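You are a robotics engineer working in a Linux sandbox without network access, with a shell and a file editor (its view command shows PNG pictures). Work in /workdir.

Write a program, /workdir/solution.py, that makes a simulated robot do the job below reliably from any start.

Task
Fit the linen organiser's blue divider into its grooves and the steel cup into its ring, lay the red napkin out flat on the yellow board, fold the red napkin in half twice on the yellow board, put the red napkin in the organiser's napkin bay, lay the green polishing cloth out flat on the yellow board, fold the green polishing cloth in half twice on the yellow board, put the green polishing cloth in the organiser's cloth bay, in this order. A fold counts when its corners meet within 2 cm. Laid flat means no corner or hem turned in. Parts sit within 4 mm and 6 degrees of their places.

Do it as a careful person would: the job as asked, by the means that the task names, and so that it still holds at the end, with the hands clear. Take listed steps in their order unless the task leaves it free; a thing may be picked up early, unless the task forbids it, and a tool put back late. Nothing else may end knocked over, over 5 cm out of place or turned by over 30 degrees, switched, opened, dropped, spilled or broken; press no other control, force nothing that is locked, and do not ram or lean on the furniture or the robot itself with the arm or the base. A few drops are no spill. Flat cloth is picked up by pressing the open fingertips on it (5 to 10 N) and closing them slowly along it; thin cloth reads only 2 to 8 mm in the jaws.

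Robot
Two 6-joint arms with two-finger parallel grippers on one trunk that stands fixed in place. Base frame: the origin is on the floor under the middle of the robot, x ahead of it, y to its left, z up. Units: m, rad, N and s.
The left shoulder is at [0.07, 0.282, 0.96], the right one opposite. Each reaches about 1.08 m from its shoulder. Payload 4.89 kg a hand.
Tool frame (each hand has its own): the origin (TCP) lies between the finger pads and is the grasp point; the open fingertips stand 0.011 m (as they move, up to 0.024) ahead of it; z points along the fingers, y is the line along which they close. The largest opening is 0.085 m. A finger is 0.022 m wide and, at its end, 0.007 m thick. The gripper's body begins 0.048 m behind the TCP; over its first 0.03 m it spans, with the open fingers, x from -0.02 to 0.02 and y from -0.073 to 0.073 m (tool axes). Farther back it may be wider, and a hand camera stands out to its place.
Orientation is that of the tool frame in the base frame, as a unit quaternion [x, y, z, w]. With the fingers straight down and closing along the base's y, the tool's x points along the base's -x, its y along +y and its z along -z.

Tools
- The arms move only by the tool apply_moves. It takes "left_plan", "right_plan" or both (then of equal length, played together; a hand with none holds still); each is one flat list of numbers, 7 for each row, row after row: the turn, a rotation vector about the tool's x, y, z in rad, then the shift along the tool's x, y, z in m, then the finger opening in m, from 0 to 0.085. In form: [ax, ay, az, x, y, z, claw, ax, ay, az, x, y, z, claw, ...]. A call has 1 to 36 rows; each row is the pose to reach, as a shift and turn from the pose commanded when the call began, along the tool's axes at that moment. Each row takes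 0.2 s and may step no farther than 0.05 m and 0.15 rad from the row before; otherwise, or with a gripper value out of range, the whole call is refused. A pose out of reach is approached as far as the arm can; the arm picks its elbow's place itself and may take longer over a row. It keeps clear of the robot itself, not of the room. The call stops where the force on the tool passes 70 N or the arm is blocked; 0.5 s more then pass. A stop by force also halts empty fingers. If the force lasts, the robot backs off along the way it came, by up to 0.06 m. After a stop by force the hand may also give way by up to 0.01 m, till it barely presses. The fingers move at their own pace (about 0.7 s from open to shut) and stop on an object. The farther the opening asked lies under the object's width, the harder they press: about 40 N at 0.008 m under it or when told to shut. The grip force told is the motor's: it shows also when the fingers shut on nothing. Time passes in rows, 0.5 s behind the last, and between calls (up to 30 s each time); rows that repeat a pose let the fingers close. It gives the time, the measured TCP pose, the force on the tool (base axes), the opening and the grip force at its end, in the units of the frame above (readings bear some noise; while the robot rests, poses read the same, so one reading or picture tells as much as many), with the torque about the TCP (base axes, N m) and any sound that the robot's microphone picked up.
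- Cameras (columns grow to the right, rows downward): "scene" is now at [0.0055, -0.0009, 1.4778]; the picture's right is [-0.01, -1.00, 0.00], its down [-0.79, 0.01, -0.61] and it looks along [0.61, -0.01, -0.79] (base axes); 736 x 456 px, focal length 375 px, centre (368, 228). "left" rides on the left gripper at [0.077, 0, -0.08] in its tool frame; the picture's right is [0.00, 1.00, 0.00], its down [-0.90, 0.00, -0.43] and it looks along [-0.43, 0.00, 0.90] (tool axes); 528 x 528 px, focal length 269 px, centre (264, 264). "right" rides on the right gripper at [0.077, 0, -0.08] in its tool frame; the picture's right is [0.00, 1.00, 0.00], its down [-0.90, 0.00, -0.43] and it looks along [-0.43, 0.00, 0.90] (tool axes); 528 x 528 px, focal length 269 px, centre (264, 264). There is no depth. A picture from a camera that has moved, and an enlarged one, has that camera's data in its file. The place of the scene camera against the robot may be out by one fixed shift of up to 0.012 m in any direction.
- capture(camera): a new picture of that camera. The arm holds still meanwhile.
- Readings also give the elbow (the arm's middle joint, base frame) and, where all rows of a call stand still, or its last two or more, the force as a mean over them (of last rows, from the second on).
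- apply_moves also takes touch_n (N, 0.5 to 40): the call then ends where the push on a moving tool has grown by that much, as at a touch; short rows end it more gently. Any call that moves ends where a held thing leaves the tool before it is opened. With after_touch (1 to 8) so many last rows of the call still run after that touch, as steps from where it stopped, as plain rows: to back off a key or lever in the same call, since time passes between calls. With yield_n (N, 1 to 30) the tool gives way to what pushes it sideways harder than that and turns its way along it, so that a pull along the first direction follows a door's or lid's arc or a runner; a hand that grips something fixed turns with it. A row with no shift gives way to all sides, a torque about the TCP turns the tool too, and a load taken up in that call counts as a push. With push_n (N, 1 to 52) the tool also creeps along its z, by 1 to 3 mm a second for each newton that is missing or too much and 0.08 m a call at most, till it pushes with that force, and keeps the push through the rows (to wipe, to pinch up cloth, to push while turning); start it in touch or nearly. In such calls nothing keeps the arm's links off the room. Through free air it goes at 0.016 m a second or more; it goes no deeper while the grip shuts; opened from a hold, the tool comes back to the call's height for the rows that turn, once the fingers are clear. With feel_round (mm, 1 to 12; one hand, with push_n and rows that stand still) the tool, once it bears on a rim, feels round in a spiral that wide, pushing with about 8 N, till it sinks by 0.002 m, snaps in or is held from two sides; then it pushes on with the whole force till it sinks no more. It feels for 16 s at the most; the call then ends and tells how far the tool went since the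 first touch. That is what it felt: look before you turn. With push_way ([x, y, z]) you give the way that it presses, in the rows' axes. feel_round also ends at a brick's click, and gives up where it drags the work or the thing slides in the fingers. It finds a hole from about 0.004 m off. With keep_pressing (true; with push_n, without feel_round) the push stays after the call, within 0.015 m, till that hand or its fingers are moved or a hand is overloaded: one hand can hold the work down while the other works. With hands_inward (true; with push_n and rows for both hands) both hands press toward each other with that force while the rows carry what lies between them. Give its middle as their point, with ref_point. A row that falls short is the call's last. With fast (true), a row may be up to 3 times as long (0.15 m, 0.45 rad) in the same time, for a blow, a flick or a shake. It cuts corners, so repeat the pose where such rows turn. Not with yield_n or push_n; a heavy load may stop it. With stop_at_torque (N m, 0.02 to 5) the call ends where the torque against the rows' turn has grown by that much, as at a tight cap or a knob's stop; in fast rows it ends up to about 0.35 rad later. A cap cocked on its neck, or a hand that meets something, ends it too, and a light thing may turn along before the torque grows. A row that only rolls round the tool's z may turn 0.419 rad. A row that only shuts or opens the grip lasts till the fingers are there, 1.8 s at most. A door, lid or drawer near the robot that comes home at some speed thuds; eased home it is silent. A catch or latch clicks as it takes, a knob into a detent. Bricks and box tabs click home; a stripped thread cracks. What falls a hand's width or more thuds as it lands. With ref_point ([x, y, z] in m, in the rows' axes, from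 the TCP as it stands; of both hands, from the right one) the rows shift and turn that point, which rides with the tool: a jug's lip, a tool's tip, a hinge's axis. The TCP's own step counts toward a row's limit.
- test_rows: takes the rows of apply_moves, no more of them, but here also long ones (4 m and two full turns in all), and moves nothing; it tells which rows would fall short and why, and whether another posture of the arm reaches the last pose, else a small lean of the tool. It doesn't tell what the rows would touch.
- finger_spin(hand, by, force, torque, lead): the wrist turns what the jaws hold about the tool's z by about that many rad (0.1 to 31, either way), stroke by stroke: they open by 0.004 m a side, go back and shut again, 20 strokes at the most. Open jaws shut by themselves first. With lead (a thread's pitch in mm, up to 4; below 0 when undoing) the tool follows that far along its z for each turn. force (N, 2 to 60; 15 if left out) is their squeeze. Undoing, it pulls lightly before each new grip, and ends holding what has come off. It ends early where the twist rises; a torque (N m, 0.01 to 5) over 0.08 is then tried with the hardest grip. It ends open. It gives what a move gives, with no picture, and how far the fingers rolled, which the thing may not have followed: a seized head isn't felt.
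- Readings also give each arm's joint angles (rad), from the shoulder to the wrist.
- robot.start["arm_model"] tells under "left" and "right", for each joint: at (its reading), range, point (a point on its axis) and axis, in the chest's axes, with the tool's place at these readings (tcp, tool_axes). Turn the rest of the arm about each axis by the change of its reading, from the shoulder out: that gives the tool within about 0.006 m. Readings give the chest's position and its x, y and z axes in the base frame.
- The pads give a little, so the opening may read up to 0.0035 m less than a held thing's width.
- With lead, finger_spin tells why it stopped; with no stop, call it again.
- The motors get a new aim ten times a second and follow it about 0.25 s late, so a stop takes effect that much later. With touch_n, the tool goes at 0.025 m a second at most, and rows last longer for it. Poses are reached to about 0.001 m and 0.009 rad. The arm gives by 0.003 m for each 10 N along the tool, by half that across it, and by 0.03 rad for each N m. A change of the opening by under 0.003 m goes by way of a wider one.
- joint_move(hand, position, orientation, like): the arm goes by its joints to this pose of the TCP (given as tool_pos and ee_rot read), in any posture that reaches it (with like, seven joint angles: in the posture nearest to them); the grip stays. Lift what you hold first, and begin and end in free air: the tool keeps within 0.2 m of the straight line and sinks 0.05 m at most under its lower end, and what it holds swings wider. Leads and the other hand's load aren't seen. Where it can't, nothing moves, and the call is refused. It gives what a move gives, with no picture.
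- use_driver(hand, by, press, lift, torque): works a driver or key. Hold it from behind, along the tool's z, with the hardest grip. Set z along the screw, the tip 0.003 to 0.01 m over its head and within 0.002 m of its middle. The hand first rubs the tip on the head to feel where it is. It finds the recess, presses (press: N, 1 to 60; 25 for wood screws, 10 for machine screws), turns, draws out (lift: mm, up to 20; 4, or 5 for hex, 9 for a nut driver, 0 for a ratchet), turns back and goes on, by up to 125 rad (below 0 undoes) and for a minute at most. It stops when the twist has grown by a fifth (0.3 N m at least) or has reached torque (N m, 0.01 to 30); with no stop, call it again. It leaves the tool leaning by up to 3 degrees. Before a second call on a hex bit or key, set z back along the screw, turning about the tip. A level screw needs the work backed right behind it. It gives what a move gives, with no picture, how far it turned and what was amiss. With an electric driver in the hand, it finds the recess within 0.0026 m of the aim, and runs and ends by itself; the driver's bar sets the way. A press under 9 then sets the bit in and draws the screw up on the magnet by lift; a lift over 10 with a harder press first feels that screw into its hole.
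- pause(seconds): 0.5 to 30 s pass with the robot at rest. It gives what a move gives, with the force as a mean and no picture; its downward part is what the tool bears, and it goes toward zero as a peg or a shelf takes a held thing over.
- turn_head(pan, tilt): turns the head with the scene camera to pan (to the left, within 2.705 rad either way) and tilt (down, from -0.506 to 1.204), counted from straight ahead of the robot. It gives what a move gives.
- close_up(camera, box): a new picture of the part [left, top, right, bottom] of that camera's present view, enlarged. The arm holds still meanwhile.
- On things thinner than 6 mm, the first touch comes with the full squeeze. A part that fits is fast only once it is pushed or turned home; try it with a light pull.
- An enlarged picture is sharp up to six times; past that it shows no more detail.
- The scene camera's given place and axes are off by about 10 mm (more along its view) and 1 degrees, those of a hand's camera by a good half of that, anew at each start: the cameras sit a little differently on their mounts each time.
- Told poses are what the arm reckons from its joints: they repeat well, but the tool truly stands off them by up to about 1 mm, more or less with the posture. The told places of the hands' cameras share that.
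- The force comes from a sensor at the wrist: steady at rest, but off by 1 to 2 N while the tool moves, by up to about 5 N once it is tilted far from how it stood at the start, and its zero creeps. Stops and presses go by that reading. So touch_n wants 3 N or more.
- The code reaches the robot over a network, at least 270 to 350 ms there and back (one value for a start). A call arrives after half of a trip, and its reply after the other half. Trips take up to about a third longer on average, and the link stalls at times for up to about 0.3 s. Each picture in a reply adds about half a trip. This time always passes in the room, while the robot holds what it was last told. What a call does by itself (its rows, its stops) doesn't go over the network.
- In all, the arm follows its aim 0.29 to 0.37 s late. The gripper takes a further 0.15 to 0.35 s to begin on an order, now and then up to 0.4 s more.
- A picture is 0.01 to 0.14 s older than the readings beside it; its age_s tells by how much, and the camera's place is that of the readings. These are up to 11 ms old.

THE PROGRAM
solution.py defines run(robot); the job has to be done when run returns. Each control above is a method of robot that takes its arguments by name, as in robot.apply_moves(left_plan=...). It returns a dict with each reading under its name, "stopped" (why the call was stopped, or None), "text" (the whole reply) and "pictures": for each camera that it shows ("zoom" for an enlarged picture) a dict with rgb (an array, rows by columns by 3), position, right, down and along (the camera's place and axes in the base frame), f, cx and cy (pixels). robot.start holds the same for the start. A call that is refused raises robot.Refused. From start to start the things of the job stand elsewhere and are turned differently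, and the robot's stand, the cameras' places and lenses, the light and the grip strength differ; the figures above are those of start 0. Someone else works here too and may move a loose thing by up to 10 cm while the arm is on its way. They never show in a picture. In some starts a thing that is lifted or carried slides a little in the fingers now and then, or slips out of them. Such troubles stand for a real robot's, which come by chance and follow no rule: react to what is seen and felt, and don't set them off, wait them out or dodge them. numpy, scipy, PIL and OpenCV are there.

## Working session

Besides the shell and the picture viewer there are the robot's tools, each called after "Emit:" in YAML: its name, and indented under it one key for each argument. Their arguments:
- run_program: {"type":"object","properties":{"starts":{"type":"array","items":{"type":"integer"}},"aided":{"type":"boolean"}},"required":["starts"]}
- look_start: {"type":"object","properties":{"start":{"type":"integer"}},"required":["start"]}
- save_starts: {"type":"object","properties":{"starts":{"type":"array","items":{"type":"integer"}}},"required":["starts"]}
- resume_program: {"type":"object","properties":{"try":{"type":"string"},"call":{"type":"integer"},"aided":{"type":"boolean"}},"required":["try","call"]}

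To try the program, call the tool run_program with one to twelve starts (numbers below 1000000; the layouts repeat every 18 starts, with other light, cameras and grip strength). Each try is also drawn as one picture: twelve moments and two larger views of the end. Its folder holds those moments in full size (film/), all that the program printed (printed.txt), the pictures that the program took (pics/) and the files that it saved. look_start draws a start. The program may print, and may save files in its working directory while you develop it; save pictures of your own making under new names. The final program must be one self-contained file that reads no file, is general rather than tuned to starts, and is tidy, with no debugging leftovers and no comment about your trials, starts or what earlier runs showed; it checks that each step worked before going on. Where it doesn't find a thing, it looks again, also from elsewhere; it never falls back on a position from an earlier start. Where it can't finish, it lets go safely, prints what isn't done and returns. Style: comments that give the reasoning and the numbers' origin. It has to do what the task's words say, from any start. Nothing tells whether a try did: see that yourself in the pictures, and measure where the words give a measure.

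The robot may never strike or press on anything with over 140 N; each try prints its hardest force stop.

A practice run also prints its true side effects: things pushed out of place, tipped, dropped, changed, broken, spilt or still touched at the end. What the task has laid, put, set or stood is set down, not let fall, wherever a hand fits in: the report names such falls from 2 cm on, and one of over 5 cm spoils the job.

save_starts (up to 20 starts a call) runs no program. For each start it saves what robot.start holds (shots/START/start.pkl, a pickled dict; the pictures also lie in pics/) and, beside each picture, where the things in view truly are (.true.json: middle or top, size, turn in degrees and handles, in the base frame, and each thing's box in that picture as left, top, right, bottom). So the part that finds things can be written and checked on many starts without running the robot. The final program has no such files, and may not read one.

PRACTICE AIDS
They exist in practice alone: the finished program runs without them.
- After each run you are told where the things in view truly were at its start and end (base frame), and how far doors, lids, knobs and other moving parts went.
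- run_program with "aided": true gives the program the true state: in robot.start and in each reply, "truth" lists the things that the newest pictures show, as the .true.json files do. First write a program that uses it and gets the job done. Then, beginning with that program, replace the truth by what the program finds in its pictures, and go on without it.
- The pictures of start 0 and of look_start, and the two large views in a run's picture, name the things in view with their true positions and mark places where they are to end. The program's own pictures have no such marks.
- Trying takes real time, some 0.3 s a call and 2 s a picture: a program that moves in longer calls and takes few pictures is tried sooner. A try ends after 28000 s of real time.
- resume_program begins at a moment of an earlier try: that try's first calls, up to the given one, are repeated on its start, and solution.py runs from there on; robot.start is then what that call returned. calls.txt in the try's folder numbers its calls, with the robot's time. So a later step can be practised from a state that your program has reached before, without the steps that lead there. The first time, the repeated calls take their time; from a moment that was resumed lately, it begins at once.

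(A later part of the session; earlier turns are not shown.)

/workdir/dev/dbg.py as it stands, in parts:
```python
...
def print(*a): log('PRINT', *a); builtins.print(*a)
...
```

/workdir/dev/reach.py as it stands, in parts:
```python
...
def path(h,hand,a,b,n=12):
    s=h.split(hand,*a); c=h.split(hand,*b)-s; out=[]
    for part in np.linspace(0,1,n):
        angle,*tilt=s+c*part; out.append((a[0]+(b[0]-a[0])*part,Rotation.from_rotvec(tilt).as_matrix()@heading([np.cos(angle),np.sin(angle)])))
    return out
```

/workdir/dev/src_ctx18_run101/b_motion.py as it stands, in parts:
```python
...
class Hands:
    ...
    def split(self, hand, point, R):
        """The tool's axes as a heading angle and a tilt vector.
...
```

```bash
cd /workdir/dev; cat src/c_vision.py
```

```text
# ---------------------------------------------------------------- seeing

# Hue range (degrees) and least saturation; wide enough for the cameras' colour casts.
# The blue limit leaves out the pale blue of the next table.
COLOURS = {'yellow': (40, 72, .24), 'red': (-20, 16, .42), 'green': (110, 180, .20), 'blue': (190, 235, .34)}


def balance(rgb):
    """Gains that bring a camera's colour cast within what those ranges allow. Most of the room is grey."""
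    low, high = rgb.min(2), rgb.max(2)
    greys = np.float32(rgb[(low > 25) & (high < 245) & (low > .55 * high)])
    cast = np.median(greys / greys[:, 1:2], 0)
    return np.clip(cast, (1, 1, .93), (1.1, 1, 1.02)) / cast


def disc(radius):
    return cv2.getStructuringElement(cv2.MORPH_ELLIPSE, (2 * radius + 1,) * 2)


def blobs(mask):
    """The outer contours in a mask, largest first."""
    found = cv2.findContours(mask.astype(np.uint8), cv2.RETR_EXTERNAL, cv2.CHAIN_APPROX_NONE)[0]
    return sorted((contour[:, 0] for contour in found), key=cv2.contourArea, reverse=True)


def rectangle(points):
    """Middle, angle of the long side and (long, short) sizes of the least rectangle round the points."""
    middle, size, angle = cv2.minAreaRect(np.float32(points)[:, :2] * 1000)
    angle = np.radians(angle) + (np.pi / 2 if size[1] > size[0] else 0)
    return flat(middle) / 1000, wrap(angle, np.pi), np.sort(size)[::-1] / 1000


def edge_ways(image, grain):
    """Cosine and sine of the gradient's doubled angle, fading to 0 for slopes under `grain`.

    Doubled, because steel is lighter than its ground here and darker there.
    """
    image = cv2.GaussianBlur(image, (0, 0), .8)
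    gu, gv = (cv2.Sobel(image, cv2.CV_32F, *order, scale=1 / 8) for order in ((1, 0), (0, 1)))
    power = (gu * gu + gv * gv + grain ** 2).sum(2)
    return (gu * gu - gv * gv).sum(2) / power, (2 * gu * gv).sum(2) / power


class View:
    """A picture with its camera, which `locate` sets in the board frame."""

    def __init__(self, camera, picture, gains):
        self.camera, self.f = camera, picture['f']
        self.rgb = np.uint8(np.minimum(picture['rgb'] * gains, 255))
        self.centre = np.array([picture['cx'], picture['cy']]) - .5
        self.told = np.array(picture['position']), np.column_stack([picture[k] for k in ('right', 'down', 'along')])
        self.outlines, self.edges = {}, None

    def locate(self, origin, axes, mount):
        """`mount` is how the camera truly sits against its told place: a shift and a turn."""
        place, R = self.told
        self.place = (place + R @ mount[:3] - origin) @ axes
        self.R = axes.T @ R @ Rotation.from_rotvec(mount[3:]).as_matrix()
        return self

    def pixels(self, points):
        seen = (points - self.place) @ self.R
        return self.centre + self.f * seen[..., :2] / np.maximum(seen[..., 2:], 1e-3)

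    def cast(self, pixels, z):
        """Where the pixels' rays meet the level plane at this height."""
        rays = np.c_[(pixels - self.centre) / self.f, np.ones(len(pixels))] @ self.R.T
        return self.place + rays * ((z - self.place[2]) / np.minimum(rays[:, 2:], -1e-3))

    def plan(self, image, z, middle, half, step):
        """The image as seen straight down on a level plane; columns follow u and rows follow v."""
        u, v = np.meshgrid(*(m + np.arange(-half, half + step / 2, step) for m in middle[:2]))
        where = self.pixels(np.dstack([u, v, np.full_like(u, z)])).astype(np.float32)
        return cv2.remap(np.float32(image), where[..., 0], where[..., 1], cv2.INTER_LINEAR)

    def mask(self, colour):
        low, high, least = COLOURS[colour]
        smooth = cv2.GaussianBlur(np.float32(self.rgb) / 255, (0, 0), .8)
        hue, saturation, value = np.moveaxis(cv2.cvtColor(smooth, cv2.COLOR_RGB2HSV), -1, 0)
        return ((hue - low) % 360 < high - low) & (saturation > least) & (value > .15)

    def outline(self, colour):
        """Points where the colour falls to half its strength, to a quarter of a pixel."""
        if colour not in self.outlines:
            r, g, b = np.moveaxis(cv2.GaussianBlur(np.float32(self.rgb), (0, 0), .7), -1, 0)
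            strength = {'yellow': g - b, 'red': r - g, 'green': g - r}[colour]
            inner = cv2.erode(np.float32(self.mask(colour)), disc(1))
            level = cv2.blur(strength * inner, (21, 21)) / np.maximum(cv2.blur(inner, (21, 21)), 1e-3)
            # The board and the labels are some 100 strong; dark things that the board lights are under 25.
            share = cv2.resize(np.where(level > 30, strength / np.maximum(level, 30), 0), None, fx=4, fy=4)
            edges = [(edge[::16] - 1.5) / 4 for edge in blobs(share > .5) if cv2.contourArea(edge) > 2000]
            self.outlines[colour] = self.within(np.vstack(edges + [np.zeros((0, 2))]))
        return self.outlines[colour]

    def within(self, pixels):
        return pixels[((pixels > 3) & (pixels < np.array(self.rgb.shape[1::-1]) - 4)).all(1)]

    def outside(self, colour, z, middle, yaw, half):
        """The colour's outline on a plane, and how many pixels it lies outside a rectangle there."""
        points = self.cast(self.outline(colour), z)
        beyond = (np.abs(((points - middle) @ spin(UP, yaw))[:, :2]) - half).max(1)
        return points, beyond * self.f / np.linalg.norm(points - self.place, axis=1)

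    def board_errors(self):
        """The cloths hide the board's -u edge, so that one is left out."""
        points, errors = self.outside('yellow', 0, 0, 0, BOARD)
        return np.where(points[:, 0] > -.09, errors, np.nan)

    def label_errors(self, organiser):
        middle, yaw = flat(organiser), organiser[2]
        return np.concatenate([self.outside(colour, FLOOR, middle + spin(UP, yaw) @ place, yaw, LABEL)[1]
                               for colour, place in LABELS.items()])

    def organiser_guess(self):
        """The organiser's (u, v, yaw) from a patch of the size of one of its labels, or None."""
        for colour, place in LABELS.items():
            for edge in blobs(cv2.morphologyEx(np.uint8(self.mask(colour)), cv2.MORPH_CLOSE, disc(2)))[:8]:
                middle, yaw, size = rectangle(self.cast(edge, FLOOR))
                if np.abs(size / LABEL / 2 - 1).max() < .17 and middle[0] > BOARD[0] and abs(yaw) < .7:
                    return np.r_[(middle - spin(UP, yaw) @ place)[:2], yaw]
        return None

    def divider_errors(self, edge, middle, R):
        """How many pixels each edge point lies outside the outline of a divider in this pose."""
        signs = np.array([(a, b, c) for a in (-1, 1) for b in (-1, 1) for c in (-1, 1)])
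        corners = self.pixels(middle + (signs * DIVIDER) @ R.T)
        hull = corners[cv2.convexHull(np.float32(corners), returnPoints=False)[:, 0]]
        sides = np.roll(hull, -1, 0) - hull
        normals = sides[:, ::-1] * [1, -1] / np.linalg.norm(sides, axis=1)[:, None]
        return (edge @ normals.T - (hull * normals).sum(1)).max(1)

    def divider_edge(self):
        pieces = [edge for edge in blobs(self.mask('blue')) if len(edge) > 60]
        return self.within(np.vstack(pieces + [np.zeros((0, 2))]))[::2]

    def upright_divider(self, foot):
        """The (u, v, yaw) of the divider, standing with its lower edge at this height, or None."""
        edge, best = self.divider_edge(), (0, None)

        def errors(x):
            return self.divider_errors(edge, flat(x) + UP * (foot + DIVIDER[2]), spin(UP, x[2]))
        for piece in blobs(self.mask('blue'))[:3]:
            top = self.cast(piece, foot + 2 * DIVIDER[2])
            middle, yaw, size = rectangle(top)
            if not .09 < size[0] < .22:
                continue
            # Cast on the plane of the top edge, the side face falls toward the camera.
            away = spin(UP, yaw) @ V
            away *= np.sign(away @ (middle - self.place))
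            middle = middle + away * (size[1] / 2 - DIVIDER[1])
            pose = fit(errors, [*middle[:2], yaw], [.03, .03, .2], (30, 20, 12, 8, 5, 3, 3, 3))
            best = max(best, ((np.abs(errors(pose)) < 2).sum() * 2 / len(piece), pose), key=lambda b: b[0])
        # The face that the yellow board lights may not show as blue, and then half the outline fits.
        return best[1] if best[0] > .33 else None

    def divider_ends(self, pose, foot):
        """Where the divider's top edge ends, along its length from `pose`; nan for an end out of view."""
        turn, along = spin(UP, pose[2]), np.arange(-.11, .11, .0002)
        line = flat(pose) + UP * (foot + 2 * DIVIDER[2]) + np.outer(along, turn @ U)
        where = np.float32([self.pixels(line + turn @ V * side) for side in (-.001, 0, .001)])
        blue = cv2.remap(np.float32(self.rgb[..., 2]) - self.rgb[..., 0], where[..., 0], where[..., 1],
                         cv2.INTER_LINEAR, borderValue=np.nan).mean(0)
        ends = []
        for order in (slice(None), slice(None, None, -1)):
            strength = np.nan_to_num(blue[order])
            near = np.argmax(strength > 45)
            # Half way between the ground and the edge's own blue, 2 to 5 mm inside.
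            level = (strength[near + 10:near + 25].mean() + strength[max(near - 20, 0)]) / 2 if near < 600 else np.inf
            first = np.argmax(strength > level)
            ends.append(along[order][first] if first > 10 and np.isfinite(blue[order][first - 10]) else np.nan)
        return np.array(ends)

    def cloth(self, colour, low=(-.5, -.4), high=(.17, .4), least=7000):
        """The outline of the largest piece of this cloth between two places, or None."""
        def above(mask):
            return np.uint8(self.plan(mask, .002, (0, 0), .5, .001) > .5)
        places = np.dstack(np.meshgrid(*[np.arange(-500, 501) / 1000] * 2))
        piece = above(self.mask(colour)) & ((places > low) & (places < high)).all(2)
        piece = cv2.morphologyEx(cv2.morphologyEx(piece, cv2.MORPH_OPEN, disc(1)), cv2.MORPH_CLOSE, disc(9))
        # Add the pale border. On the board, a hem then ends where the yellow begins.
        piece = cv2.dilate(piece, np.ones((2 * round(BORDERS[colour] * 1000) + 1,) * 2))
        piece |= cv2.dilate(piece, disc(5)) & (np.abs(places) < BOARD - .003).all(2)
        piece &= ~above(np.any([self.mask(other) for other in COLOURS if other != colour], 0))
        edges = blobs(cv2.morphologyEx(piece, cv2.MORPH_OPEN, disc(1)))
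        if edges and cv2.contourArea(edges[0]) > least:
            return np.c_[edges[0] / 1000 - .5, np.zeros(len(edges[0]))]
        return None

    def rim_scores(self, z, middle, half, step):
        """For each place in a square, the share of a circle of the cup's size that shows as an edge."""
        margin = int(round(CUP_RADIUS / step)) + 4
        ways = edge_ways(self.plan(np.sqrt(self.rgb / 255), z, middle, half + margin * step, step), 12 * step)
        u, v = np.meshgrid(*[np.arange(-margin, margin + 1) * step] * 2)
        ring = np.exp(-((np.hypot(u, v) - CUP_RADIUS + .0005) / .0012) ** 2)
        angle = 2 * np.arctan2(v, u)
        scores = sum(cv2.filter2D(part, -1, np.float32(ring * wave(angle) / ring.sum()))
                     for part, wave in zip(ways, (np.cos, np.sin)))
        return scores[margin:-margin, margin:-margin]

    def side_scores(self, places, yaw):
        """For a cup that lies at each place, how well its two sides and two ends all show as edges."""
        if self.edges is None:
            self.edges = cv2.GaussianBlur(np.dstack(edge_ways(np.sqrt(np.float32(self.rgb) / 255), .012)), (0, 0), 1.2)
            # The green cloth's checks make rectangles of all sizes.
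            self.edges[cv2.erode(cv2.dilate(np.uint8(self.mask('green')), disc(7)), disc(10)) > 0] = 0
        axis, side = spin(UP, yaw).T[:2]
        seen = self.place - places
        facing = np.arctan2(seen @ side, seen[:, 2])[:, None]
        grazing = np.arccos(CUP_RADIUS / np.hypot(seen @ side, seen[:, 2]))[:, None]
        run, ones = np.linspace(-.9, .9, 9)[None], np.ones((1, 9))
        scores = []
        for along, around in [(run, ones), (run, -ones), (ones, run * .8), (-ones, run * .8)]:
            angle = (facing + grazing * around)[..., None]
            line = self.pixels(places[:, None] + axis * along[..., None] * CUP_HEIGHT / 2
                               + (side * np.sin(angle) + UP * np.cos(angle)) * CUP_RADIUS).astype(np.float32)
            way = np.gradient(line[..., 0] + 1j * line[..., 1], axis=1)
            found = cv2.remap(self.edges, line[..., 0], line[..., 1], cv2.INTER_LINEAR) @ [1, 1j]
            scores.append(-(found / (way / np.abs(way)) ** 2).real.mean(1))
        return (np.mean(scores, 0) + np.min(scores, 0)) / 2


def lying_cup(views, middle, half):
    """The best place and axis for a cup on its side in a square, and their score from 0 to 1."""
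    span = np.arange(-half, half, .004)
    places = np.array([[middle[0] + u, middle[1] + v, CUP_RADIUS + TABLE / 2] for u in span for v in span])
    yaws = np.arange(0, np.pi, np.pi / 24)
    scores = np.array([np.mean([view.side_scores(places, yaw) for view in views], 0) for yaw in yaws])
    turn, index = np.unravel_index(scores.argmax(), scores.shape)
    return flat(places[index]), spin(UP, yaws[turn]) @ U, scores.max()


def cup_rim(views, z, middle, half, step=.001):
    """The best place for the cup's rim at this height in a square, and its score from 0 to 1."""
    scores = np.mean([view.rim_scores(z, middle, half, step) for view in views], 0)
    row, column = np.unravel_index(scores.argmax(), scores.shape)
    return flat(middle) + flat(np.array([column, row]) * step - half), scores.max()
```

```bash
cd /workdir/dev; cat src/d_eyes.py; cmp /workdir/solution.py /workdir/runs/102_start315/solution.py && echo same
```

```text
class Eyes:
    """Takes pictures, and finds the board frame and how the hand cameras sit on their mounts."""

    # Camera place, heading and lean of the survey. Opposite headings tell a camera's own shift
    # from the board's, and the spread of places tells its roll from the board's turn.
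    SURVEY = {
        RIGHT: [((.17, -.10, .27), V, 0), ((.26, -.07, .20), V, 0), ((.25, 0, .27), -U, 0), ((.12, .02, .20), U, 0),
                ((.03, 0, .27), U, 0), ((-.06, .04, .24), V, .2)],
        LEFT: [((-.08, -.03, .22), V, 0), ((-.10, 0, .27), U, 0), ((-.03, .18, .27), -V, 0),
               ((.15, .05, .21), -U, -.35), ((-.12, .15, .22), U, 0), ((-.30, .02, .30), U, 0)]}
    OVER_BAYS = (.25, .02, .27), -U, -.2

    def __init__(self, hands):
        self.hands = hands
        self.mounts = {camera: np.zeros(6) for camera in (LEFT, RIGHT, 'scene')}
        self.gains = {camera: balance(hands.robot.start['pictures'][camera]['rgb']) for camera in self.mounts}
        self.organiser = None       # (u, v, yaw)
        self.edge = None            # the v of the table's front edge

    def placed(self, view):
        hands = self.hands
        origin = hands.origin - hands.axes @ hands.offset.get(view.camera, np.zeros(3))
        return view.locate(origin, hands.axes, self.mounts[view.camera])

    def snap(self, camera):
        picture = self.hands.call('capture', camera=camera)['pictures'][camera]
        return self.placed(View(camera, picture, self.gains[camera]))

    def look(self, hand, place, way, lean=0.):
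        """Bring a hand's camera to this place and take a picture."""
        R = heading(way, lean)
        self.hands.travel({hand: (np.array(place) - R @ CAMERA, R, OPEN)})
        return self.snap(hand)

    def in_organiser(self, place):
        return flat(self.organiser) + spin(UP, self.organiser[2]) @ place

    def sight_board(self):
        """A first board frame from the head camera, good to some 3 cm. The labels tell which way is u."""
        hands, view = self.hands, self.snap('scene')
        heights = np.arange(.55, .95, .002)     # any table's
        for edge in blobs(view.mask('yellow'))[:2]:
            # The board's known size tells its height.
            view.locate(np.zeros(3), np.eye(3), np.zeros(6))
            z = min(heights, key=lambda z: abs(rectangle(view.cast(edge, z))[2].sum() - 2 * BOARD.sum()))
            middle, yaw, size = rectangle(view.cast(edge, z))
            for quarter in range(4 if np.abs(size - 2 * BOARD).max() < .02 else 0):
                origin, axes = middle + UP * z, spin(UP, yaw + quarter * np.pi / 2)
                self.organiser = view.locate(origin, axes, np.zeros(6)).organiser_guess()
                if self.organiser is not None:
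                    hands.origin, hands.axes = origin, axes
                    return True
        return False

    def find_board(self):
        hands = self.hands
        if self.sight_board():
            return
        # The hands may hide the labels: take them up and aside, then look round.
        hands.go({hand: [(flat(hands.pos(hand)) + UP * 1.08, None, None), (np.array([.5, side, 1.08]), None, None)]
                  for hand, side in ((LEFT, .42), (RIGHT, -.5))})
        for pan, tilt in ((0, .9), (-.3, .8), (.3, .8), (-.8, .8), (.8, .8), (0, .6)):
            hands.call('turn_head', pan=pan, tilt=tilt)
            if self.sight_board():
                return
        raise Unfinished('the yellow board and the organiser were not found')

    def touch_board(self):
        """No picture from above tells the board's height from the camera's, so feel it."""
        hands = self.hands
        hands.travel({RIGHT: (np.array([.03, -.04, .07]), heading(V), 0.)})
        for _ in range(3):
            # 4 N is clear of the 2 N that the force reading may be off while the hand moves.
            if hands.go({RIGHT: (hands.pos(RIGHT) - UP * .05, None, None)}, step=.005, touch_n=4):
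                hands.press(RIGHT, 4, 5)
                hands.origin = hands.origin + UP * hands.pos(RIGHT)[2]
                return
        raise Unfinished('the board was not felt where it was seen')

    def touch_edge(self):
        """Feel for the table's front edge with the shut fingertips, from the open side."""
        hands, R = self.hands, spin(U, 1.) @ heading(U)
        hands.travel({RIGHT: (np.array([.12, -BOARD[1] - .07, TABLE - .016]), R, 0.)})
        if not hands.go({RIGHT: (hands.pos(RIGHT) + V * .07, None, None)}, step=.004, touch_n=4):
            raise Unfinished("the table's edge was not felt before the board")
        # What touches is the upper finger's outer edge.
        self.edge = hands.pos(RIGHT)[1] + FINGER * np.cos(1.)
        hands.go({RIGHT: (hands.pos(RIGHT) - V * .02, None, None)})

    def calibrate(self, views):
        """Fit the board frame, the organiser and both camera mounts to the edges in these pictures."""
        hands = self.hands
        origin, axes = hands.origin, hands.axes

        def errors(x, labels, views=views):
            hands.origin, hands.axes = origin + axes @ flat(x), axes @ spin(UP, x[2])
            self.organiser, self.mounts[LEFT], self.mounts[RIGHT] = x[3:6], x[6:12], x[12:18]
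            hands.offset[LEFT] = flat(x[20:])       # the arms may differ by 2 mm; the right one sets the frame
            # Two numbers are how far each camera's blur moves an edge, in pixels.
            return np.concatenate([
                np.r_[self.placed(view).board_errors(), view.label_errors(self.organiser) if labels else []]
                - x[18 + (view.camera == RIGHT)] for view in views])
        # A hand camera's told place is off by some 5 mm, more along its view, and by half a degree.
        spread = [.03, .03, .05] * 2 + [.005, .005, .01, .008, .008, .008] * 2 + [.3, .3, .002, .002]
        # The frame comes first, or the mounts would take up its error. The labels come last: they are
        # narrower than the first frame may be off.
        x = np.zeros(len(spread))
        x[:3] = fit(lambda frame: errors(np.r_[frame, x[3:]], False), x[:3], spread[:3],
                    (60, 60, 50, 40, 30, 30, 25, 25))
        x = fit(lambda x: errors(x, False), x, spread, (25, 25, 20, 20, 15, 12, 8, 5))
        errors(x, False)
        guesses = [guess for guess in (view.organiser_guess() for view in views) if guess is not None]
        if not guesses:
            return False
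        x[3:6] = np.median(guesses, 0)
        x = fit(lambda x: errors(x, True), x, spread, (10, 8, 5, 3, 2, 2, 1.5, 1.5))
        # With a right fit, most points that lie near an edge lie on it, in every picture.
        misfits = [np.abs(errors(x, True, [view])) for view in views]
        return all((misfit < 1.5).sum() > max(20, .5 * (misfit < 10).sum()) for misfit in misfits)

    def survey(self):
        hands = self.hands
        self.find_board()
        hands.park(*HANDS)
        self.touch_board()
        for _ in range(2):
            views = []
            for hand, stations in self.SURVEY.items():
                views += [self.look(hand, *station) for station in stations]
                hands.park(hand)
            if self.calibrate(views):
                return self.touch_edge()
        raise Unfinished('the pictures of the board and the organiser do not agree')

    def read_labels(self, views):
        """The organiser's (u, v, yaw) as these pictures show it, or None. A cloth may cover one label."""
        guesses = [guess for guess in (view.organiser_guess() for view in views) if guess is not None]
        if not guesses:
            return None
        return fit(lambda x: np.concatenate([view.label_errors(x) for view in views]),
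                   np.median(guesses, 0), [.02, .02, .1], (12, 8, 5, 3, 2, 2))

    def find_organiser(self):
        """The organiser is loose, so look anew where it is. Returns the pictures."""
        self.hands.park(LEFT)
        for stations in ((((.17, -.10, .27), V), ((.12, .02, .20), U), self.OVER_BAYS), (((.12, -.05, .36), U),)):
            views = [self.look(RIGHT, *station) for station in stations]
            organiser = self.read_labels(views)
            if organiser is not None:
                self.organiser = organiser
                return views
        raise Unfinished('the organiser was not found')


same
```

Emit:
run_program:
  starts: [327,328,329,330,331,332,333,334,335,336,337,338]

```text
start 327: the program ran to its end; ended at 1046 s after 415 calls; force stops 0; side effects: none; picture: runs/103_start327/film.png
truly, at the start (base frame, m): divider middle [0.796, 0.122, 0.773], turned -44.0 degrees; straw cup middle [0.684, 0.228, 0.775], turned 147.0 degrees; red napkin middle [0.421, 0.115, 0.74], its own corners [[0.251, 0.095, 0.709], [0.443, -0.061, 0.74], [0.592, 0.143, 0.746], [0.39, 0.287, 0.74]], 100% lying open; yellow board top [0.651, -0.01, 0.744], turned -45.0 degrees; organiser's napkin bay top [0.799, -0.229, 0.745], turned -45.0 degrees; green polishing cloth middle [0.553, 0.311, 0.738], its own corners [[0.377, 0.292, 0.707], [0.549, 0.128, 0.742], [0.733, 0.314, 0.741], [0.562, 0.476, 0.703]], 98% lying open; organiser's cloth bay top [0.922, -0.106, 0.745], turned -45.0 degrees; linen organiser middle [0.84, -0.147, 0.757], turned -45.0 degrees; divider rest middle [0.796, 0.122, 0.75], turned -44.0 degrees
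truly, at the end (base frame, m): divider middle [0.862, -0.166, 0.772], turned -45.0 degrees; straw cup middle [0.882, 0.018, 0.78], turned 152.0 degrees; red napkin middle [0.793, -0.223, 0.748], its own corners [[0.883, -0.223, 0.747], [0.876, -0.225, 0.748], [0.87, -0.22, 0.75], [0.874, -0.219, 0.746]], 29% lying open; yellow board top [0.651, -0.01, 0.744], turned -45.0 degrees; organiser's napkin bay top [0.8, -0.228, 0.745], turned -45.0 degrees; green polishing cloth middle [0.931, -0.114, 0.75], its own corners [[0.938, -0.028, 0.747], [0.94, -0.03, 0.749], [0.92, -0.026, 0.746], [0.932, -0.032, 0.746]], 28% lying open; organiser's cloth bay top [0.923, -0.105, 0.745], turned -45.0 degrees; linen organiser middle [0.841, -0.146, 0.757], turned -45.0 degrees

start 328: the program ran to its end; ended at 867 s after 346 calls; force stops 0; side effects: none; picture: runs/103_start328/film.png
truly, at the start (base frame, m): divider middle [0.794, 0.06, 0.773], turned -46.0 degrees; straw cup middle [0.697, 0.147, 0.775], turned 146.0 degrees; red napkin middle [0.44, 0.053, 0.741], its own corners [[0.257, 0.052, 0.741], [0.434, -0.124, 0.74], [0.614, 0.053, 0.745], [0.437, 0.228, 0.741]], 100% lying open; yellow board top [0.651, -0.081, 0.744], turned -45.0 degrees; organiser's napkin bay top [0.799, -0.3, 0.745], turned -45.0 degrees; green polishing cloth middle [0.549, 0.229, 0.739], its own corners [[0.387, 0.23, 0.69], [0.514, 0.048, 0.741], [0.727, 0.202, 0.741], [0.571, 0.402, 0.718]], 99% lying open; organiser's cloth bay top [0.922, -0.177, 0.745], turned -45.0 degrees; linen organiser middle [0.84, -0.217, 0.757], turned -45.0 degrees; divider rest middle [0.794, 0.06, 0.75], turned -46.0 degrees; measure leaflet middle [0.885, 0.459, 0.873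], turned 45.0 degrees
truly, at the end (base frame, m): divider middle [0.861, -0.239, 0.772], turned -45.0 degrees; straw cup middle [0.88, -0.054, 0.78], turned 134.0 degrees; red napkin middle [0.787, -0.295, 0.748], its own corners [[0.876, -0.301, 0.746], [0.872, -0.305, 0.748], [0.868, -0.297, 0.75], [0.866, -0.294, 0.746]], 29% lying open; yellow board top [0.651, -0.081, 0.744], turned -45.0 degrees; organiser's napkin bay top [0.799, -0.3, 0.745], turned -45.0 degrees; green polishing cloth middle [0.934, -0.182, 0.75], its own corners [[0.931, -0.091, 0.748], [0.936, -0.098, 0.749], [0.93, -0.099, 0.75], [0.933, -0.097, 0.746]], 28% lying open; organiser's cloth bay top [0.922, -0.177, 0.745], turned -45.0 degrees; linen organiser middle [0.84, -0.217, 0.757], turned -45.0 degrees

start 329: the program ran to its end; ended at 953 s after 376 calls; force stops 0; side effects: measure leaflet was pushed out of place; picture: runs/103_start329/film.png
truly, at the start (base frame, m): divider middle [0.833, -0.058, 0.773], turned -44.0 degrees; straw cup middle [0.792, 0.057, 0.775], turned -61.0 degrees; red napkin middle [0.436, -0.057, 0.739], its own corners [[0.256, -0.037, 0.73], [0.433, -0.208, 0.694], [0.607, -0.079, 0.748], [0.452, 0.116, 0.741]], 100% lying open; yellow board top [0.686, -0.187, 0.744], turned -45.0 degrees; organiser's napkin bay top [0.834, -0.406, 0.745], turned -45.0 degrees; green polishing cloth middle [0.574, 0.106, 0.74], its own corners [[0.385, 0.086, 0.733], [0.585, -0.077, 0.747], [0.754, 0.123, 0.741], [0.567, 0.275, 0.708]], 100% lying open; organiser's cloth bay top [0.957, -0.283, 0.745], turned -45.0 degrees
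truly, at the end (base frame, m): divider middle [0.896, -0.345, 0.772], turned -45.0 degrees; straw cup middle [0.916, -0.16, 0.78], turned -80.0 degrees; red napkin middle [0.826, -0.4, 0.748], its own corners [[0.914, -0.406, 0.747], [0.912, -0.415, 0.749], [0.902, -0.406, 0.753], [0.904, -0.401, 0.746]], 29% lying open; yellow board top [0.686, -0.187, 0.744], turned -45.0 degrees; organiser's napkin bay top [0.834, -0.406, 0.745], turned -45.0 degrees; green polishing cloth middle [0.971, -0.286, 0.753], its own corners [[0.973, -0.197, 0.748], [0.975, -0.201, 0.749], [0.967, -0.204, 0.75], [0.97, -0.207, 0.746]], 27% lying open; organiser's cloth bay top [0.957, -0.283, 0.745], turned -45.0 degrees; linen organiser middle [0.875, -0.324, 0.757], turned -45.0 degrees

start 330: the program ran to its end; ended at 932 s after 363 calls; force stops 0; side effects: none; picture: runs/103_start330/film.png
truly, at the start (base frame, m): divider middle [0.799, 0.198, 0.773], turned -44.0 degrees; straw cup middle [0.707, 0.283, 0.775], turned 127.0 degrees; red napkin middle [0.408, 0.184, 0.739], its own corners [[0.239, 0.186, 0.706], [0.419, 0.014, 0.717], [0.58, 0.193, 0.748], [0.394, 0.358, 0.74]], 100% lying open; yellow board top [0.651, 0.061, 0.744], turned -45.0 degrees; organiser's napkin bay top [0.799, -0.158, 0.745], turned -45.0 degrees; green polishing cloth middle [0.553, 0.373, 0.739], its own corners [[0.373, 0.362, 0.711], [0.542, 0.189, 0.743], [0.733, 0.37, 0.741], [0.561, 0.546, 0.715]], 99% lying open; organiser's cloth bay top [0.922, -0.035, 0.745], turned -45.0 degrees; linen organiser middle [0.84, -0.076, 0.757], turned -45.0 degrees; divider rest middle [0.799, 0.198, 0.75], turned -44.0 degrees; measure leaflet middle [0.885, 0.6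, 0.873], turned 45.0 degrees
truly, at the end (base frame, m): divider middle [0.863, -0.096, 0.772], turned -45.0 degrees; straw cup middle [0.881, 0.09, 0.78], turned 118.0 degrees; red napkin middle [0.791, -0.152, 0.748], its own corners [[0.88, -0.158, 0.746], [0.876, -0.16, 0.747], [0.87, -0.154, 0.752], [0.869, -0.149, 0.746]], 29% lying open; yellow board top [0.651, 0.061, 0.744], turned -45.0 degrees; organiser's napkin bay top [0.8, -0.157, 0.745], turned -45.0 degrees; green polishing cloth middle [0.934, -0.043, 0.749], its own corners [[0.935, 0.048, 0.748], [0.94, 0.045, 0.749], [0.931, 0.041, 0.751], [0.934, 0.04, 0.746]], 29% lying open; organiser's cloth bay top [0.923, -0.034, 0.745], turned -45.0 degrees; linen organiser middle [0.841, -0.075, 0.757], turned -45.0 degrees

start 331: the program ran to its end; ended at 982 s after 375 calls; force stops 0; side effects: none; picture: runs/103_start331/film.png
truly, at the start (base frame, m): divider middle [0.829, -0.052, 0.773], turned -42.0 degrees; straw cup middle [0.739, 0.035, 0.775], turned 137.0 degrees; red napkin middle [0.437, -0.04, 0.739], its own corners [[0.266, -0.015, 0.711], [0.409, -0.199, 0.705], [0.606, -0.074, 0.749], [0.467, 0.133, 0.741]], 100% lying open; yellow board top [0.686, -0.187, 0.744], turned -45.0 degrees; organiser's napkin bay top [0.834, -0.406, 0.745], turned -45.0 degrees; green polishing cloth middle [0.591, 0.119, 0.74], its own corners [[0.413, 0.13, 0.707], [0.561, -0.063, 0.742], [0.771, 0.095, 0.741], [0.61, 0.292, 0.717]], 100% lying open; organiser's cloth bay top [0.957, -0.283, 0.745], turned -45.0 degrees; linen organiser middle [0.875, -0.324, 0.757], turned -45.0 degrees
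truly, at the end (base frame, m): divider middle [0.896, -0.344, 0.772], turned -45.0 degrees; straw cup middle [0.916, -0.16, 0.78], turned 131.0 degrees; red napkin middle [0.822, -0.4, 0.748], its own corners [[0.913, -0.405, 0.747], [0.906, -0.41, 0.747], [0.897, -0.403, 0.752], [0.902, -0.399, 0.746]], 28% lying open; yellow board top [0.686, -0.187, 0.744], turned -45.0 degrees; organiser's napkin bay top [0.834, -0.406, 0.745], turned -45.0 degrees; green polishing cloth middle [0.969, -0.289, 0.749], its own corners [[0.966, -0.198, 0.748], [0.97, -0.204, 0.749], [0.963, -0.205, 0.75], [0.969, -0.205, 0.746]], 28% lying open; organiser's cloth bay top [0.957, -0.283, 0.745], turned -45.0 degrees; linen organiser middle [0.875, -0.324, 0.757], turned -45.0 degrees

start 332: the program ran to its end; ended at 896 s after 352 calls; force stops 0; side effects: none; picture: runs/103_start332/film.png
truly, at the start (base frame, m): divider middle [0.911, 0.092, 0.773], turned -51.0 degrees; straw cup middle [0.788, 0.189, 0.775], turned 136.0 degrees; red napkin middle [0.517, 0.116, 0.74], its own corners [[0.341, 0.119, 0.717], [0.5, -0.06, 0.739], [0.69, 0.106, 0.741], [0.527, 0.288, 0.729]], 100% lying open; yellow board top [0.757, -0.045, 0.744], turned -45.0 degrees; organiser's napkin bay top [0.905, -0.264, 0.745], turned -45.0 degrees; green polishing cloth middle [0.656, 0.266, 0.739], its own corners [[0.473, 0.259, 0.716], [0.647, 0.082, 0.742], [0.837, 0.263, 0.741], [0.666, 0.436, 0.71]], 100% lying open; organiser's cloth bay top [1.028, -0.141, 0.745], turned -45.0 degrees; divider rest middle [0.911, 0.092, 0.75], turned -51.0 degrees; linen organiser middle [0.946, -0.182, 0.757], turned -45.0 degrees; measure leaflet middle [0.991, 0.494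, 0.873], turned 45.0 degrees
truly, at the end (base frame, m): divider middle [0.968, -0.203, 0.772], turned -45.0 degrees; straw cup middle [0.989, -0.018, 0.78], turned 126.0 degrees; red napkin middle [0.902, -0.259, 0.748], its own corners [[0.99, -0.258, 0.746], [0.986, -0.265, 0.747], [0.979, -0.261, 0.75], [0.981, -0.251, 0.746]], 29% lying open; yellow board top [0.757, -0.045, 0.744], turned -45.0 degrees; organiser's napkin bay top [0.906, -0.265, 0.745], turned -45.0 degrees; green polishing cloth middle [1.036, -0.144, 0.749], its own corners [[1.034, -0.051, 0.748], [1.042, -0.058, 0.749], [1.032, -0.062, 0.751], [1.036, -0.059, 0.746]], 27% lying open; organiser's cloth bay top [1.029, -0.142, 0.745], turned -45.0 degrees; linen organiser middle [0.947, -0.182, 0.757], turned -45.0 degrees

start 333: the program ran to its end; ended at 998 s after 377 calls; force stops 0; side effects: none; picture: runs/103_start333/film.png
truly, at the start (base frame, m): divider middle [0.881, 0.128, 0.773], turned -49.0 degrees; straw cup middle [0.762, 0.244, 0.775], turned 134.0 degrees; red napkin middle [0.473, 0.136, 0.74], its own corners [[0.292, 0.144, 0.733], [0.462, -0.035, 0.721], [0.646, 0.126, 0.746], [0.481, 0.31, 0.736]], 100% lying open; yellow board top [0.721, -0.01, 0.744], turned -45.0 degrees; organiser's napkin bay top [0.87, -0.229, 0.745], turned -45.0 degrees; green polishing cloth middle [0.612, 0.293, 0.739], its own corners [[0.424, 0.276, 0.73], [0.62, 0.11, 0.745], [0.792, 0.307, 0.741], [0.611, 0.458, 0.703]], 99% lying open; organiser's cloth bay top [0.993, -0.106, 0.745], turned -45.0 degrees; divider rest middle [0.881, 0.128, 0.75], turned -49.0 degrees; measure leaflet middle [0.956, 0.529, 0.873], turned 45.0 degrees
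truly, at the end (base frame, m): divider middle [0.932, -0.167, 0.772], turned -45.0 degrees; straw cup middle [0.952, 0.018, 0.78], turned 138.0 degrees; red napkin middle [0.859, -0.221, 0.748], its own corners [[0.947, -0.228, 0.747], [0.945, -0.232, 0.749], [0.937, -0.226, 0.75], [0.937, -0.223, 0.746]], 28% lying open; yellow board top [0.721, -0.01, 0.744], turned -45.0 degrees; organiser's napkin bay top [0.87, -0.229, 0.745], turned -45.0 degrees; green polishing cloth middle [1.003, -0.112, 0.749], its own corners [[1.008, -0.019, 0.748], [1.011, -0.021, 0.753], [1.002, -0.03, 0.754], [1.005, -0.029, 0.746]], 28% lying open; organiser's cloth bay top [0.993, -0.106, 0.745], turned -45.0 degrees; linen organiser middle [0.91, -0.147, 0.757], turned -45.0 degrees

start 334: the program ran to its end; ended at 928 s after 354 calls; force stops 0; side effects: none; picture: runs/103_start334/film.png
truly, at the start (base frame, m): divider middle [0.873, 0.197, 0.773], turned -35.0 degrees; straw cup middle [0.781, 0.291, 0.775], turned 131.0 degrees; red napkin middle [0.486, 0.181, 0.74], its own corners [[0.324, 0.174, 0.699], [0.504, 0.006, 0.732], [0.657, 0.204, 0.747], [0.459, 0.354, 0.74]], 100% lying open; yellow board top [0.721, 0.061, 0.744], turned -45.0 degrees; organiser's napkin bay top [0.87, -0.158, 0.745], turned -45.0 degrees; green polishing cloth middle [0.616, 0.353, 0.74], its own corners [[0.426, 0.345, 0.734], [0.615, 0.169, 0.746], [0.797, 0.359, 0.741], [0.61, 0.532, 0.724]], 100% lying open; organiser's cloth bay top [0.993, -0.035, 0.745], turned -45.0 degrees
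truly, at the end (base frame, m): divider middle [0.933, -0.095, 0.772], turned -45.0 degrees; straw cup middle [0.953, 0.09, 0.78], turned 134.0 degrees; red napkin middle [0.863, -0.151, 0.748], its own corners [[0.953, -0.156, 0.746], [0.949, -0.16, 0.747], [0.942, -0.154, 0.754], [0.94, -0.149, 0.746]], 28% lying open; yellow board top [0.721, 0.061, 0.744], turned -45.0 degrees; organiser's napkin bay top [0.871, -0.157, 0.745], turned -45.0 degrees; green polishing cloth middle [1.008, -0.037, 0.753], its own corners [[1.006, 0.053, 0.747], [1.014, 0.049, 0.748], [1.003, 0.046, 0.752], [1.006, 0.042, 0.746]], 27% lying open; organiser's cloth bay top [0.994, -0.034, 0.745], turned -45.0 degrees; linen organiser middle [0.912, -0.075, 0.757], turned -45.0 degrees

start 335: the program ran to its end; ended at 677 s after 266 calls; force stops 0; side effects: none; picture: runs/103_start335/film.png
truly, at the start (base frame, m): divider middle [0.793, -0.017, 0.773], turned -44.0 degrees; straw cup middle [0.706, 0.089, 0.775], turned 134.0 degrees; red napkin middle [0.441, -0.019, 0.741], its own corners [[0.259, -0.011, 0.741], [0.426, -0.196, 0.739], [0.615, -0.029, 0.745], [0.447, 0.156, 0.741]], 100% lying open; yellow board top [0.651, -0.151, 0.744], turned -45.0 degrees; organiser's napkin bay top [0.799, -0.371, 0.745], turned -45.0 degrees; green polishing cloth middle [0.555, 0.155, 0.74], its own corners [[0.375, 0.159, 0.711], [0.534, -0.028, 0.742], [0.734, 0.139, 0.741], [0.565, 0.329, 0.718]], 100% lying open; organiser's cloth bay top [0.922, -0.247, 0.745], turned -45.0 degrees; measure leaflet middle [0.885, 0.388, 0.873], turned 45.0 degrees; divider rest middle [0.793, -0.017, 0.75], turned -44.0 degrees; linen organiser middle [0.84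, -0.288, 0.757], turned -45.0 degrees
truly, at the end (base frame, m): divider middle [0.861, -0.309, 0.772], turned -45.0 degrees; straw cup middle [0.881, -0.123, 0.78], turned 123.0 degrees; red napkin middle [0.787, -0.362, 0.749], its own corners [[0.874, -0.361, 0.747], [0.872, -0.365, 0.748], [0.868, -0.359, 0.749], [0.865, -0.357, 0.746]], 27% lying open; yellow board top [0.651, -0.151, 0.744], turned -45.0 degrees; organiser's napkin bay top [0.799, -0.371, 0.745], turned -45.0 degrees; green polishing cloth middle [0.648, -0.171, 0.746], its own corners [[0.506, -0.121, 0.749], [0.63, -0.305, 0.75], [0.822, -0.179, 0.745], [0.639, 0.004, 0.745]], 88% lying open; organiser's cloth bay top [0.922, -0.247, 0.745], turned -45.0 degrees; linen organiser middle [0.84, -0.288, 0.757], turned -45.0 degrees
Stopped: the green cloth would not lie flat on the board. Not done: lay out the green cloth, fold the green cloth once, fold the green cloth again, put the green cloth in its bay.

start 336: the program ran to its end; ended at 925 s after 360 calls; force stops 0; side effects: none; picture: runs/103_start336/film.png
truly, at the start (base frame, m): divider middle [0.795, 0.131, 0.773], turned -45.0 degrees; straw cup middle [0.759, 0.242, 0.775], turned -103.0 degrees; red napkin middle [0.402, 0.125, 0.739], its own corners [[0.22, 0.147, 0.735], [0.391, -0.031, 0.699], [0.573, 0.101, 0.748], [0.421, 0.298, 0.741]], 100% lying open; yellow board top [0.651, -0.01, 0.744], turned -45.0 degrees; organiser's napkin bay top [0.799, -0.229, 0.745], turned -45.0 degrees; green polishing cloth middle [0.574, 0.277, 0.741], its own corners [[0.384, 0.278, 0.742], [0.566, 0.093, 0.749], [0.756, 0.274, 0.741], [0.573, 0.459, 0.736]], 100% lying open; organiser's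 cloth bay top [0.922, -0.106, 0.745], turned -45.0 degrees; linen organiser middle [0.84, -0.147, 0.757], turned -45.0 degrees; divider rest middle [0.795, 0.131, 0.75], turned -45.0 degrees
truly, at the end (base frame, m): divider middle [0.862, -0.168, 0.772], turned -45.0 degrees; straw cup middle [0.882, 0.017, 0.78], turned -97.0 degrees; red napkin middle [0.793, -0.226, 0.751], its own corners [[0.881, -0.229, 0.746], [0.877, -0.232, 0.747], [0.87, -0.224, 0.753], [0.868, -0.222, 0.746]], 27% lying open; yellow board top [0.651, -0.01, 0.744], turned -45.0 degrees; organiser's napkin bay top [0.799, -0.229, 0.745], turned -45.0 degrees; green polishing cloth middle [0.926, -0.11, 0.749], its own corners [[0.922, -0.018, 0.748], [0.926, -0.022, 0.75], [0.92, -0.026, 0.75], [0.924, -0.025, 0.746]], 27% lying open; organiser's cloth bay top [0.922, -0.106, 0.745], turned -45.0 degrees; linen organiser middle [0.84, -0.147, 0.757], turned -45.0 degrees

start 337: the program ran to its end; ended at 960 s after 371 calls; force stops 0; side effects: none; picture: runs/103_start337/film.png
truly, at the start (base frame, m): divider middle [0.826, 0.169, 0.773], turned -39.0 degrees; straw cup middle [0.732, 0.253, 0.775], turned 137.0 degrees; red napkin middle [0.433, 0.167, 0.739], its own corners [[0.251, 0.179, 0.734], [0.425, 0.002, 0.71], [0.605, 0.154, 0.746], [0.443, 0.341, 0.738]], 100% lying open; yellow board top [0.686, 0.025, 0.744], turned -45.0 degrees; organiser's napkin bay top [0.834, -0.194, 0.745], turned -45.0 degrees; green polishing cloth middle [0.593, 0.34, 0.739], its own corners [[0.408, 0.34, 0.721], [0.581, 0.156, 0.742], [0.774, 0.335, 0.741], [0.595, 0.504, 0.705]], 100% lying open; organiser's cloth bay top [0.957, -0.071, 0.745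], turned -45.0 degrees; measure leaflet middle [0.92, 0.565, 0.873], turned 45.0 degrees; linen organiser middle [0.875, -0.111, 0.757], turned -45.0 degrees; divider rest middle [0.826, 0.169, 0.75], turned -39.0 degrees
truly, at the end (base frame, m): divider middle [0.897, -0.133, 0.772], turned -45.0 degrees; straw cup middle [0.915, 0.052, 0.78], turned 38.0 degrees; red napkin middle [0.828, -0.187, 0.748], its own corners [[0.916, -0.186, 0.746], [0.914, -0.193, 0.747], [0.907, -0.188, 0.75], [0.906, -0.181, 0.746]], 28% lying open; yellow board top [0.686, 0.025, 0.744], turned -45.0 degrees; organiser's napkin bay top [0.835, -0.194, 0.745], turned -45.0 degrees; green polishing cloth middle [0.965, -0.082, 0.749], its own corners [[0.962, 0.01, 0.748], [0.968, 0.004, 0.749], [0.962, 0.002, 0.75], [0.966, 0.004, 0.746]], 28% lying open; organiser's cloth bay top [0.958, -0.071, 0.745], turned -45.0 degrees; linen organiser middle [0.875, -0.112, 0.757], turned -45.0 degrees

start 338: the program ran to its end; ended at 886 s after 355 calls; force stops 0; side effects: none; picture: runs/103_start338/film.png
truly, at the start (base frame, m): divider middle [0.866, 0.052, 0.773], turned -47.0 degrees; straw cup middle [0.788, 0.214, 0.775], turned -17.0 degrees; red napkin middle [0.467, 0.05, 0.738], its own corners [[0.296, 0.069, 0.71], [0.47, -0.106, 0.698], [0.638, 0.038, 0.747], [0.473, 0.224, 0.74]], 98% lying open; yellow board top [0.721, -0.081, 0.744], turned -45.0 degrees; organiser's napkin bay top [0.87, -0.3, 0.745], turned -45.0 degrees; green polishing cloth middle [0.609, 0.184, 0.741], its own corners [[0.419, 0.199, 0.738], [0.585, 0.0, 0.746], [0.789, 0.166, 0.741], [0.623, 0.366, 0.741]], 100% lying open; organiser's cloth bay top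 [0.993, -0.177, 0.745], turned -45.0 degrees; linen organiser middle [0.91, -0.217, 0.757], turned -45.0 degrees; divider rest middle [0.866, 0.052, 0.75], turned -47.0 degrees; measure leaflet middle [0.956, 0.459, 0.873], turned 45.0 degrees
truly, at the end (base frame, m): divider middle [0.932, -0.239, 0.772], turned -45.0 degrees; straw cup middle [0.953, -0.052, 0.78], turned -27.0 degrees; red napkin middle [0.859, -0.295, 0.749], its own corners [[0.946, -0.299, 0.746], [0.945, -0.302, 0.748], [0.94, -0.294, 0.75], [0.937, -0.292, 0.746]], 29% lying open; yellow board top [0.721, -0.081, 0.744], turned -45.0 degrees; organiser's napkin bay top [0.87, -0.3, 0.745], turned -45.0 degrees; green polishing cloth middle [1.006, -0.18, 0.753], its own corners [[1.007, -0.091, 0.748], [1.009, -0.094, 0.749], [1.001, -0.097, 0.75], [1.006, -0.102, 0.746]], 27% lying open; organiser's cloth bay top [0.993, -0.177, 0.745], turned -45.0 degrees; linen organiser middle [0.911, -0.217, 0.757], turned -45.0 degrees
```

```bash
cd /workdir; python3 - <<'E'
import glob,os
for d in sorted(glob.glob('/workdir/runs/103_start*')):
    fs=sorted(glob.glob(d+'/pics/*.png'))
    print(d[-3:],''.join(os.path.basename(f).split('_')[1][0].upper() for f in fs))
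E
cat > dev/strip.py <<'E'
import sys,glob,os
from PIL import Image, ImageDraw
d,a,b,out=sys.argv[1],int(sys.argv[2]),int(sys.argv[3]),sys.argv[4]
W=int(sys.argv[5]) if len(sys.argv)>5 else 310
fs=[f for f in sorted(glob.glob(f'/workdir/runs/{d}/pics/*.png')) if a<=int(os.path.basename(f)[:3])<=b]
n=1860//W
s=Image.new('RGB',(W*n,W*((len(fs)+n-1)//n)))
for i,f in enumerate(fs):
    im=Image.open(f).convert('RGB').resize((W,W),Image.LANCZOS); ImageDraw.Draw(im).text((3,3),os.path.basename(f),fill=(255,255,0)); s.paste(im,(i%n*W,i//n*W))
s.save('/workdir/sheets/'+out+'.png'); print(len(fs))
E
ls runs/103_start329/pics | grep png | tr '\n' ' '; python3 dev/strip.py 103_start329 28 200 s329 265; python3 dev/strip.py 103_start335 270 400 s335 460
```

```text
327 LRSSRRRRRRLLLLLLLRRRLLLLLRRRLLRRRLLLLRRRLRRRRRRRRRLLLRRRLRRRRRRRRRRRRRRRRRRR
328 LRSSRRRRRRLLLLLLLRRRLLLLLRRRRRRRRLLLLRRRLRRRRRRRRRLLLRRRLRRRRRRRRRR
329 LRSSRRRRRRLLLLLLLRRRLLRRRRRRRRLLLLRRRLRRRRRRRRRRRRRRRLLLRRRRLRRRRRRRRRR
330 LRSSRRRRRRLLLLLLLLLLLLRRRLLRRRLLLLRRRLRRRRRRRRRLLLRRRRLRRRRRRRRRRRRRR
331 LRSSRRRRRRLLLLLLLRRRLLLLLRRRRLLLLRRRRRRRRLLLLRRRLRRRRRRRRRLLLRRRLRRRRRRRRRR
332 LRSSRRRRRRLLLLLLLLLLLLLLLRRRRRRRRLLLLRRRLRRRRRRRRRLLLRRRLRRRRRRRRRR
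333 LRSSRRRRRRLLLLLLLLLLLLLLLRRRLLRRRLLLLRRRLRRRRRRRRRLLLRRRLRRRRRRRRRRRRRR
334 LRSSRRRRRRLLLLLLLLLLLLLLLRRRLLRRRLLLLRRRLRRRRRRRRRLLLRRRLRRRRRRRRRR
335 LRSSRRRRRRLLLLLLLRRRLLLLLRRRRRRRRLLLLRRRLRRRRRRRRRLLLRR
336 LRSSRRRRRRLLLLLLLRRRLLLLLRRRLLRRRLLLLRRRLRRRRRRRRRLLLLRRRLRRRRRRRRRR
337 LRSSRRRRRRLLLLLLLLLLLLLLLLLRRRLLRRRLLLLRRRLRRRRRRRRRLLLRRRLRRRRRRRRRRR
338 LRSSRRRRRRLLLLLLLRRRLLLLLRRRRRRRRLLLLRRRLRRRRRRRRRLLLRRRLRRRRRRRRRR
000_left.png 000_right.png 000_scene.png 001_scene.png 010_right.png 013_right.png 016_right.png 019_right.png 021_right.png 024_right.png 028_left.png 030_left.png 033_left.png 037_left.png 040_left.png 042_left.png 052_left.png 056_right.png 064_right.png 084_right.png 088_left.png 090_left.png 094_right.png 096_right.png 099_right.png 101_right.png 125_right.png 127_right.png 130_right.png 132_right.png 136_left.png 138_left.png 145_left.png 156_left.png 164_right.png 171_right.png 177_right.png 193_left.png 194_right.png 201_right.png 218_right.png 231_right.png 233_right.png 235_right.png 238_right.png 244_right.png 253_right.png 259_right.png 266_right.png 275_right.png 281_right.png 287_right.png 301_right.png 304_left.png 314_left.png 320_left.png 328_right.png 334_right.png 340_right.png 346_right.png 361_left.png 362_right.png 369_right.png 385_right.png 397_right.png 399_right.png 402_right.png 404_right.png 410_right.png 416_right.png 428_right.png 29
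6
```

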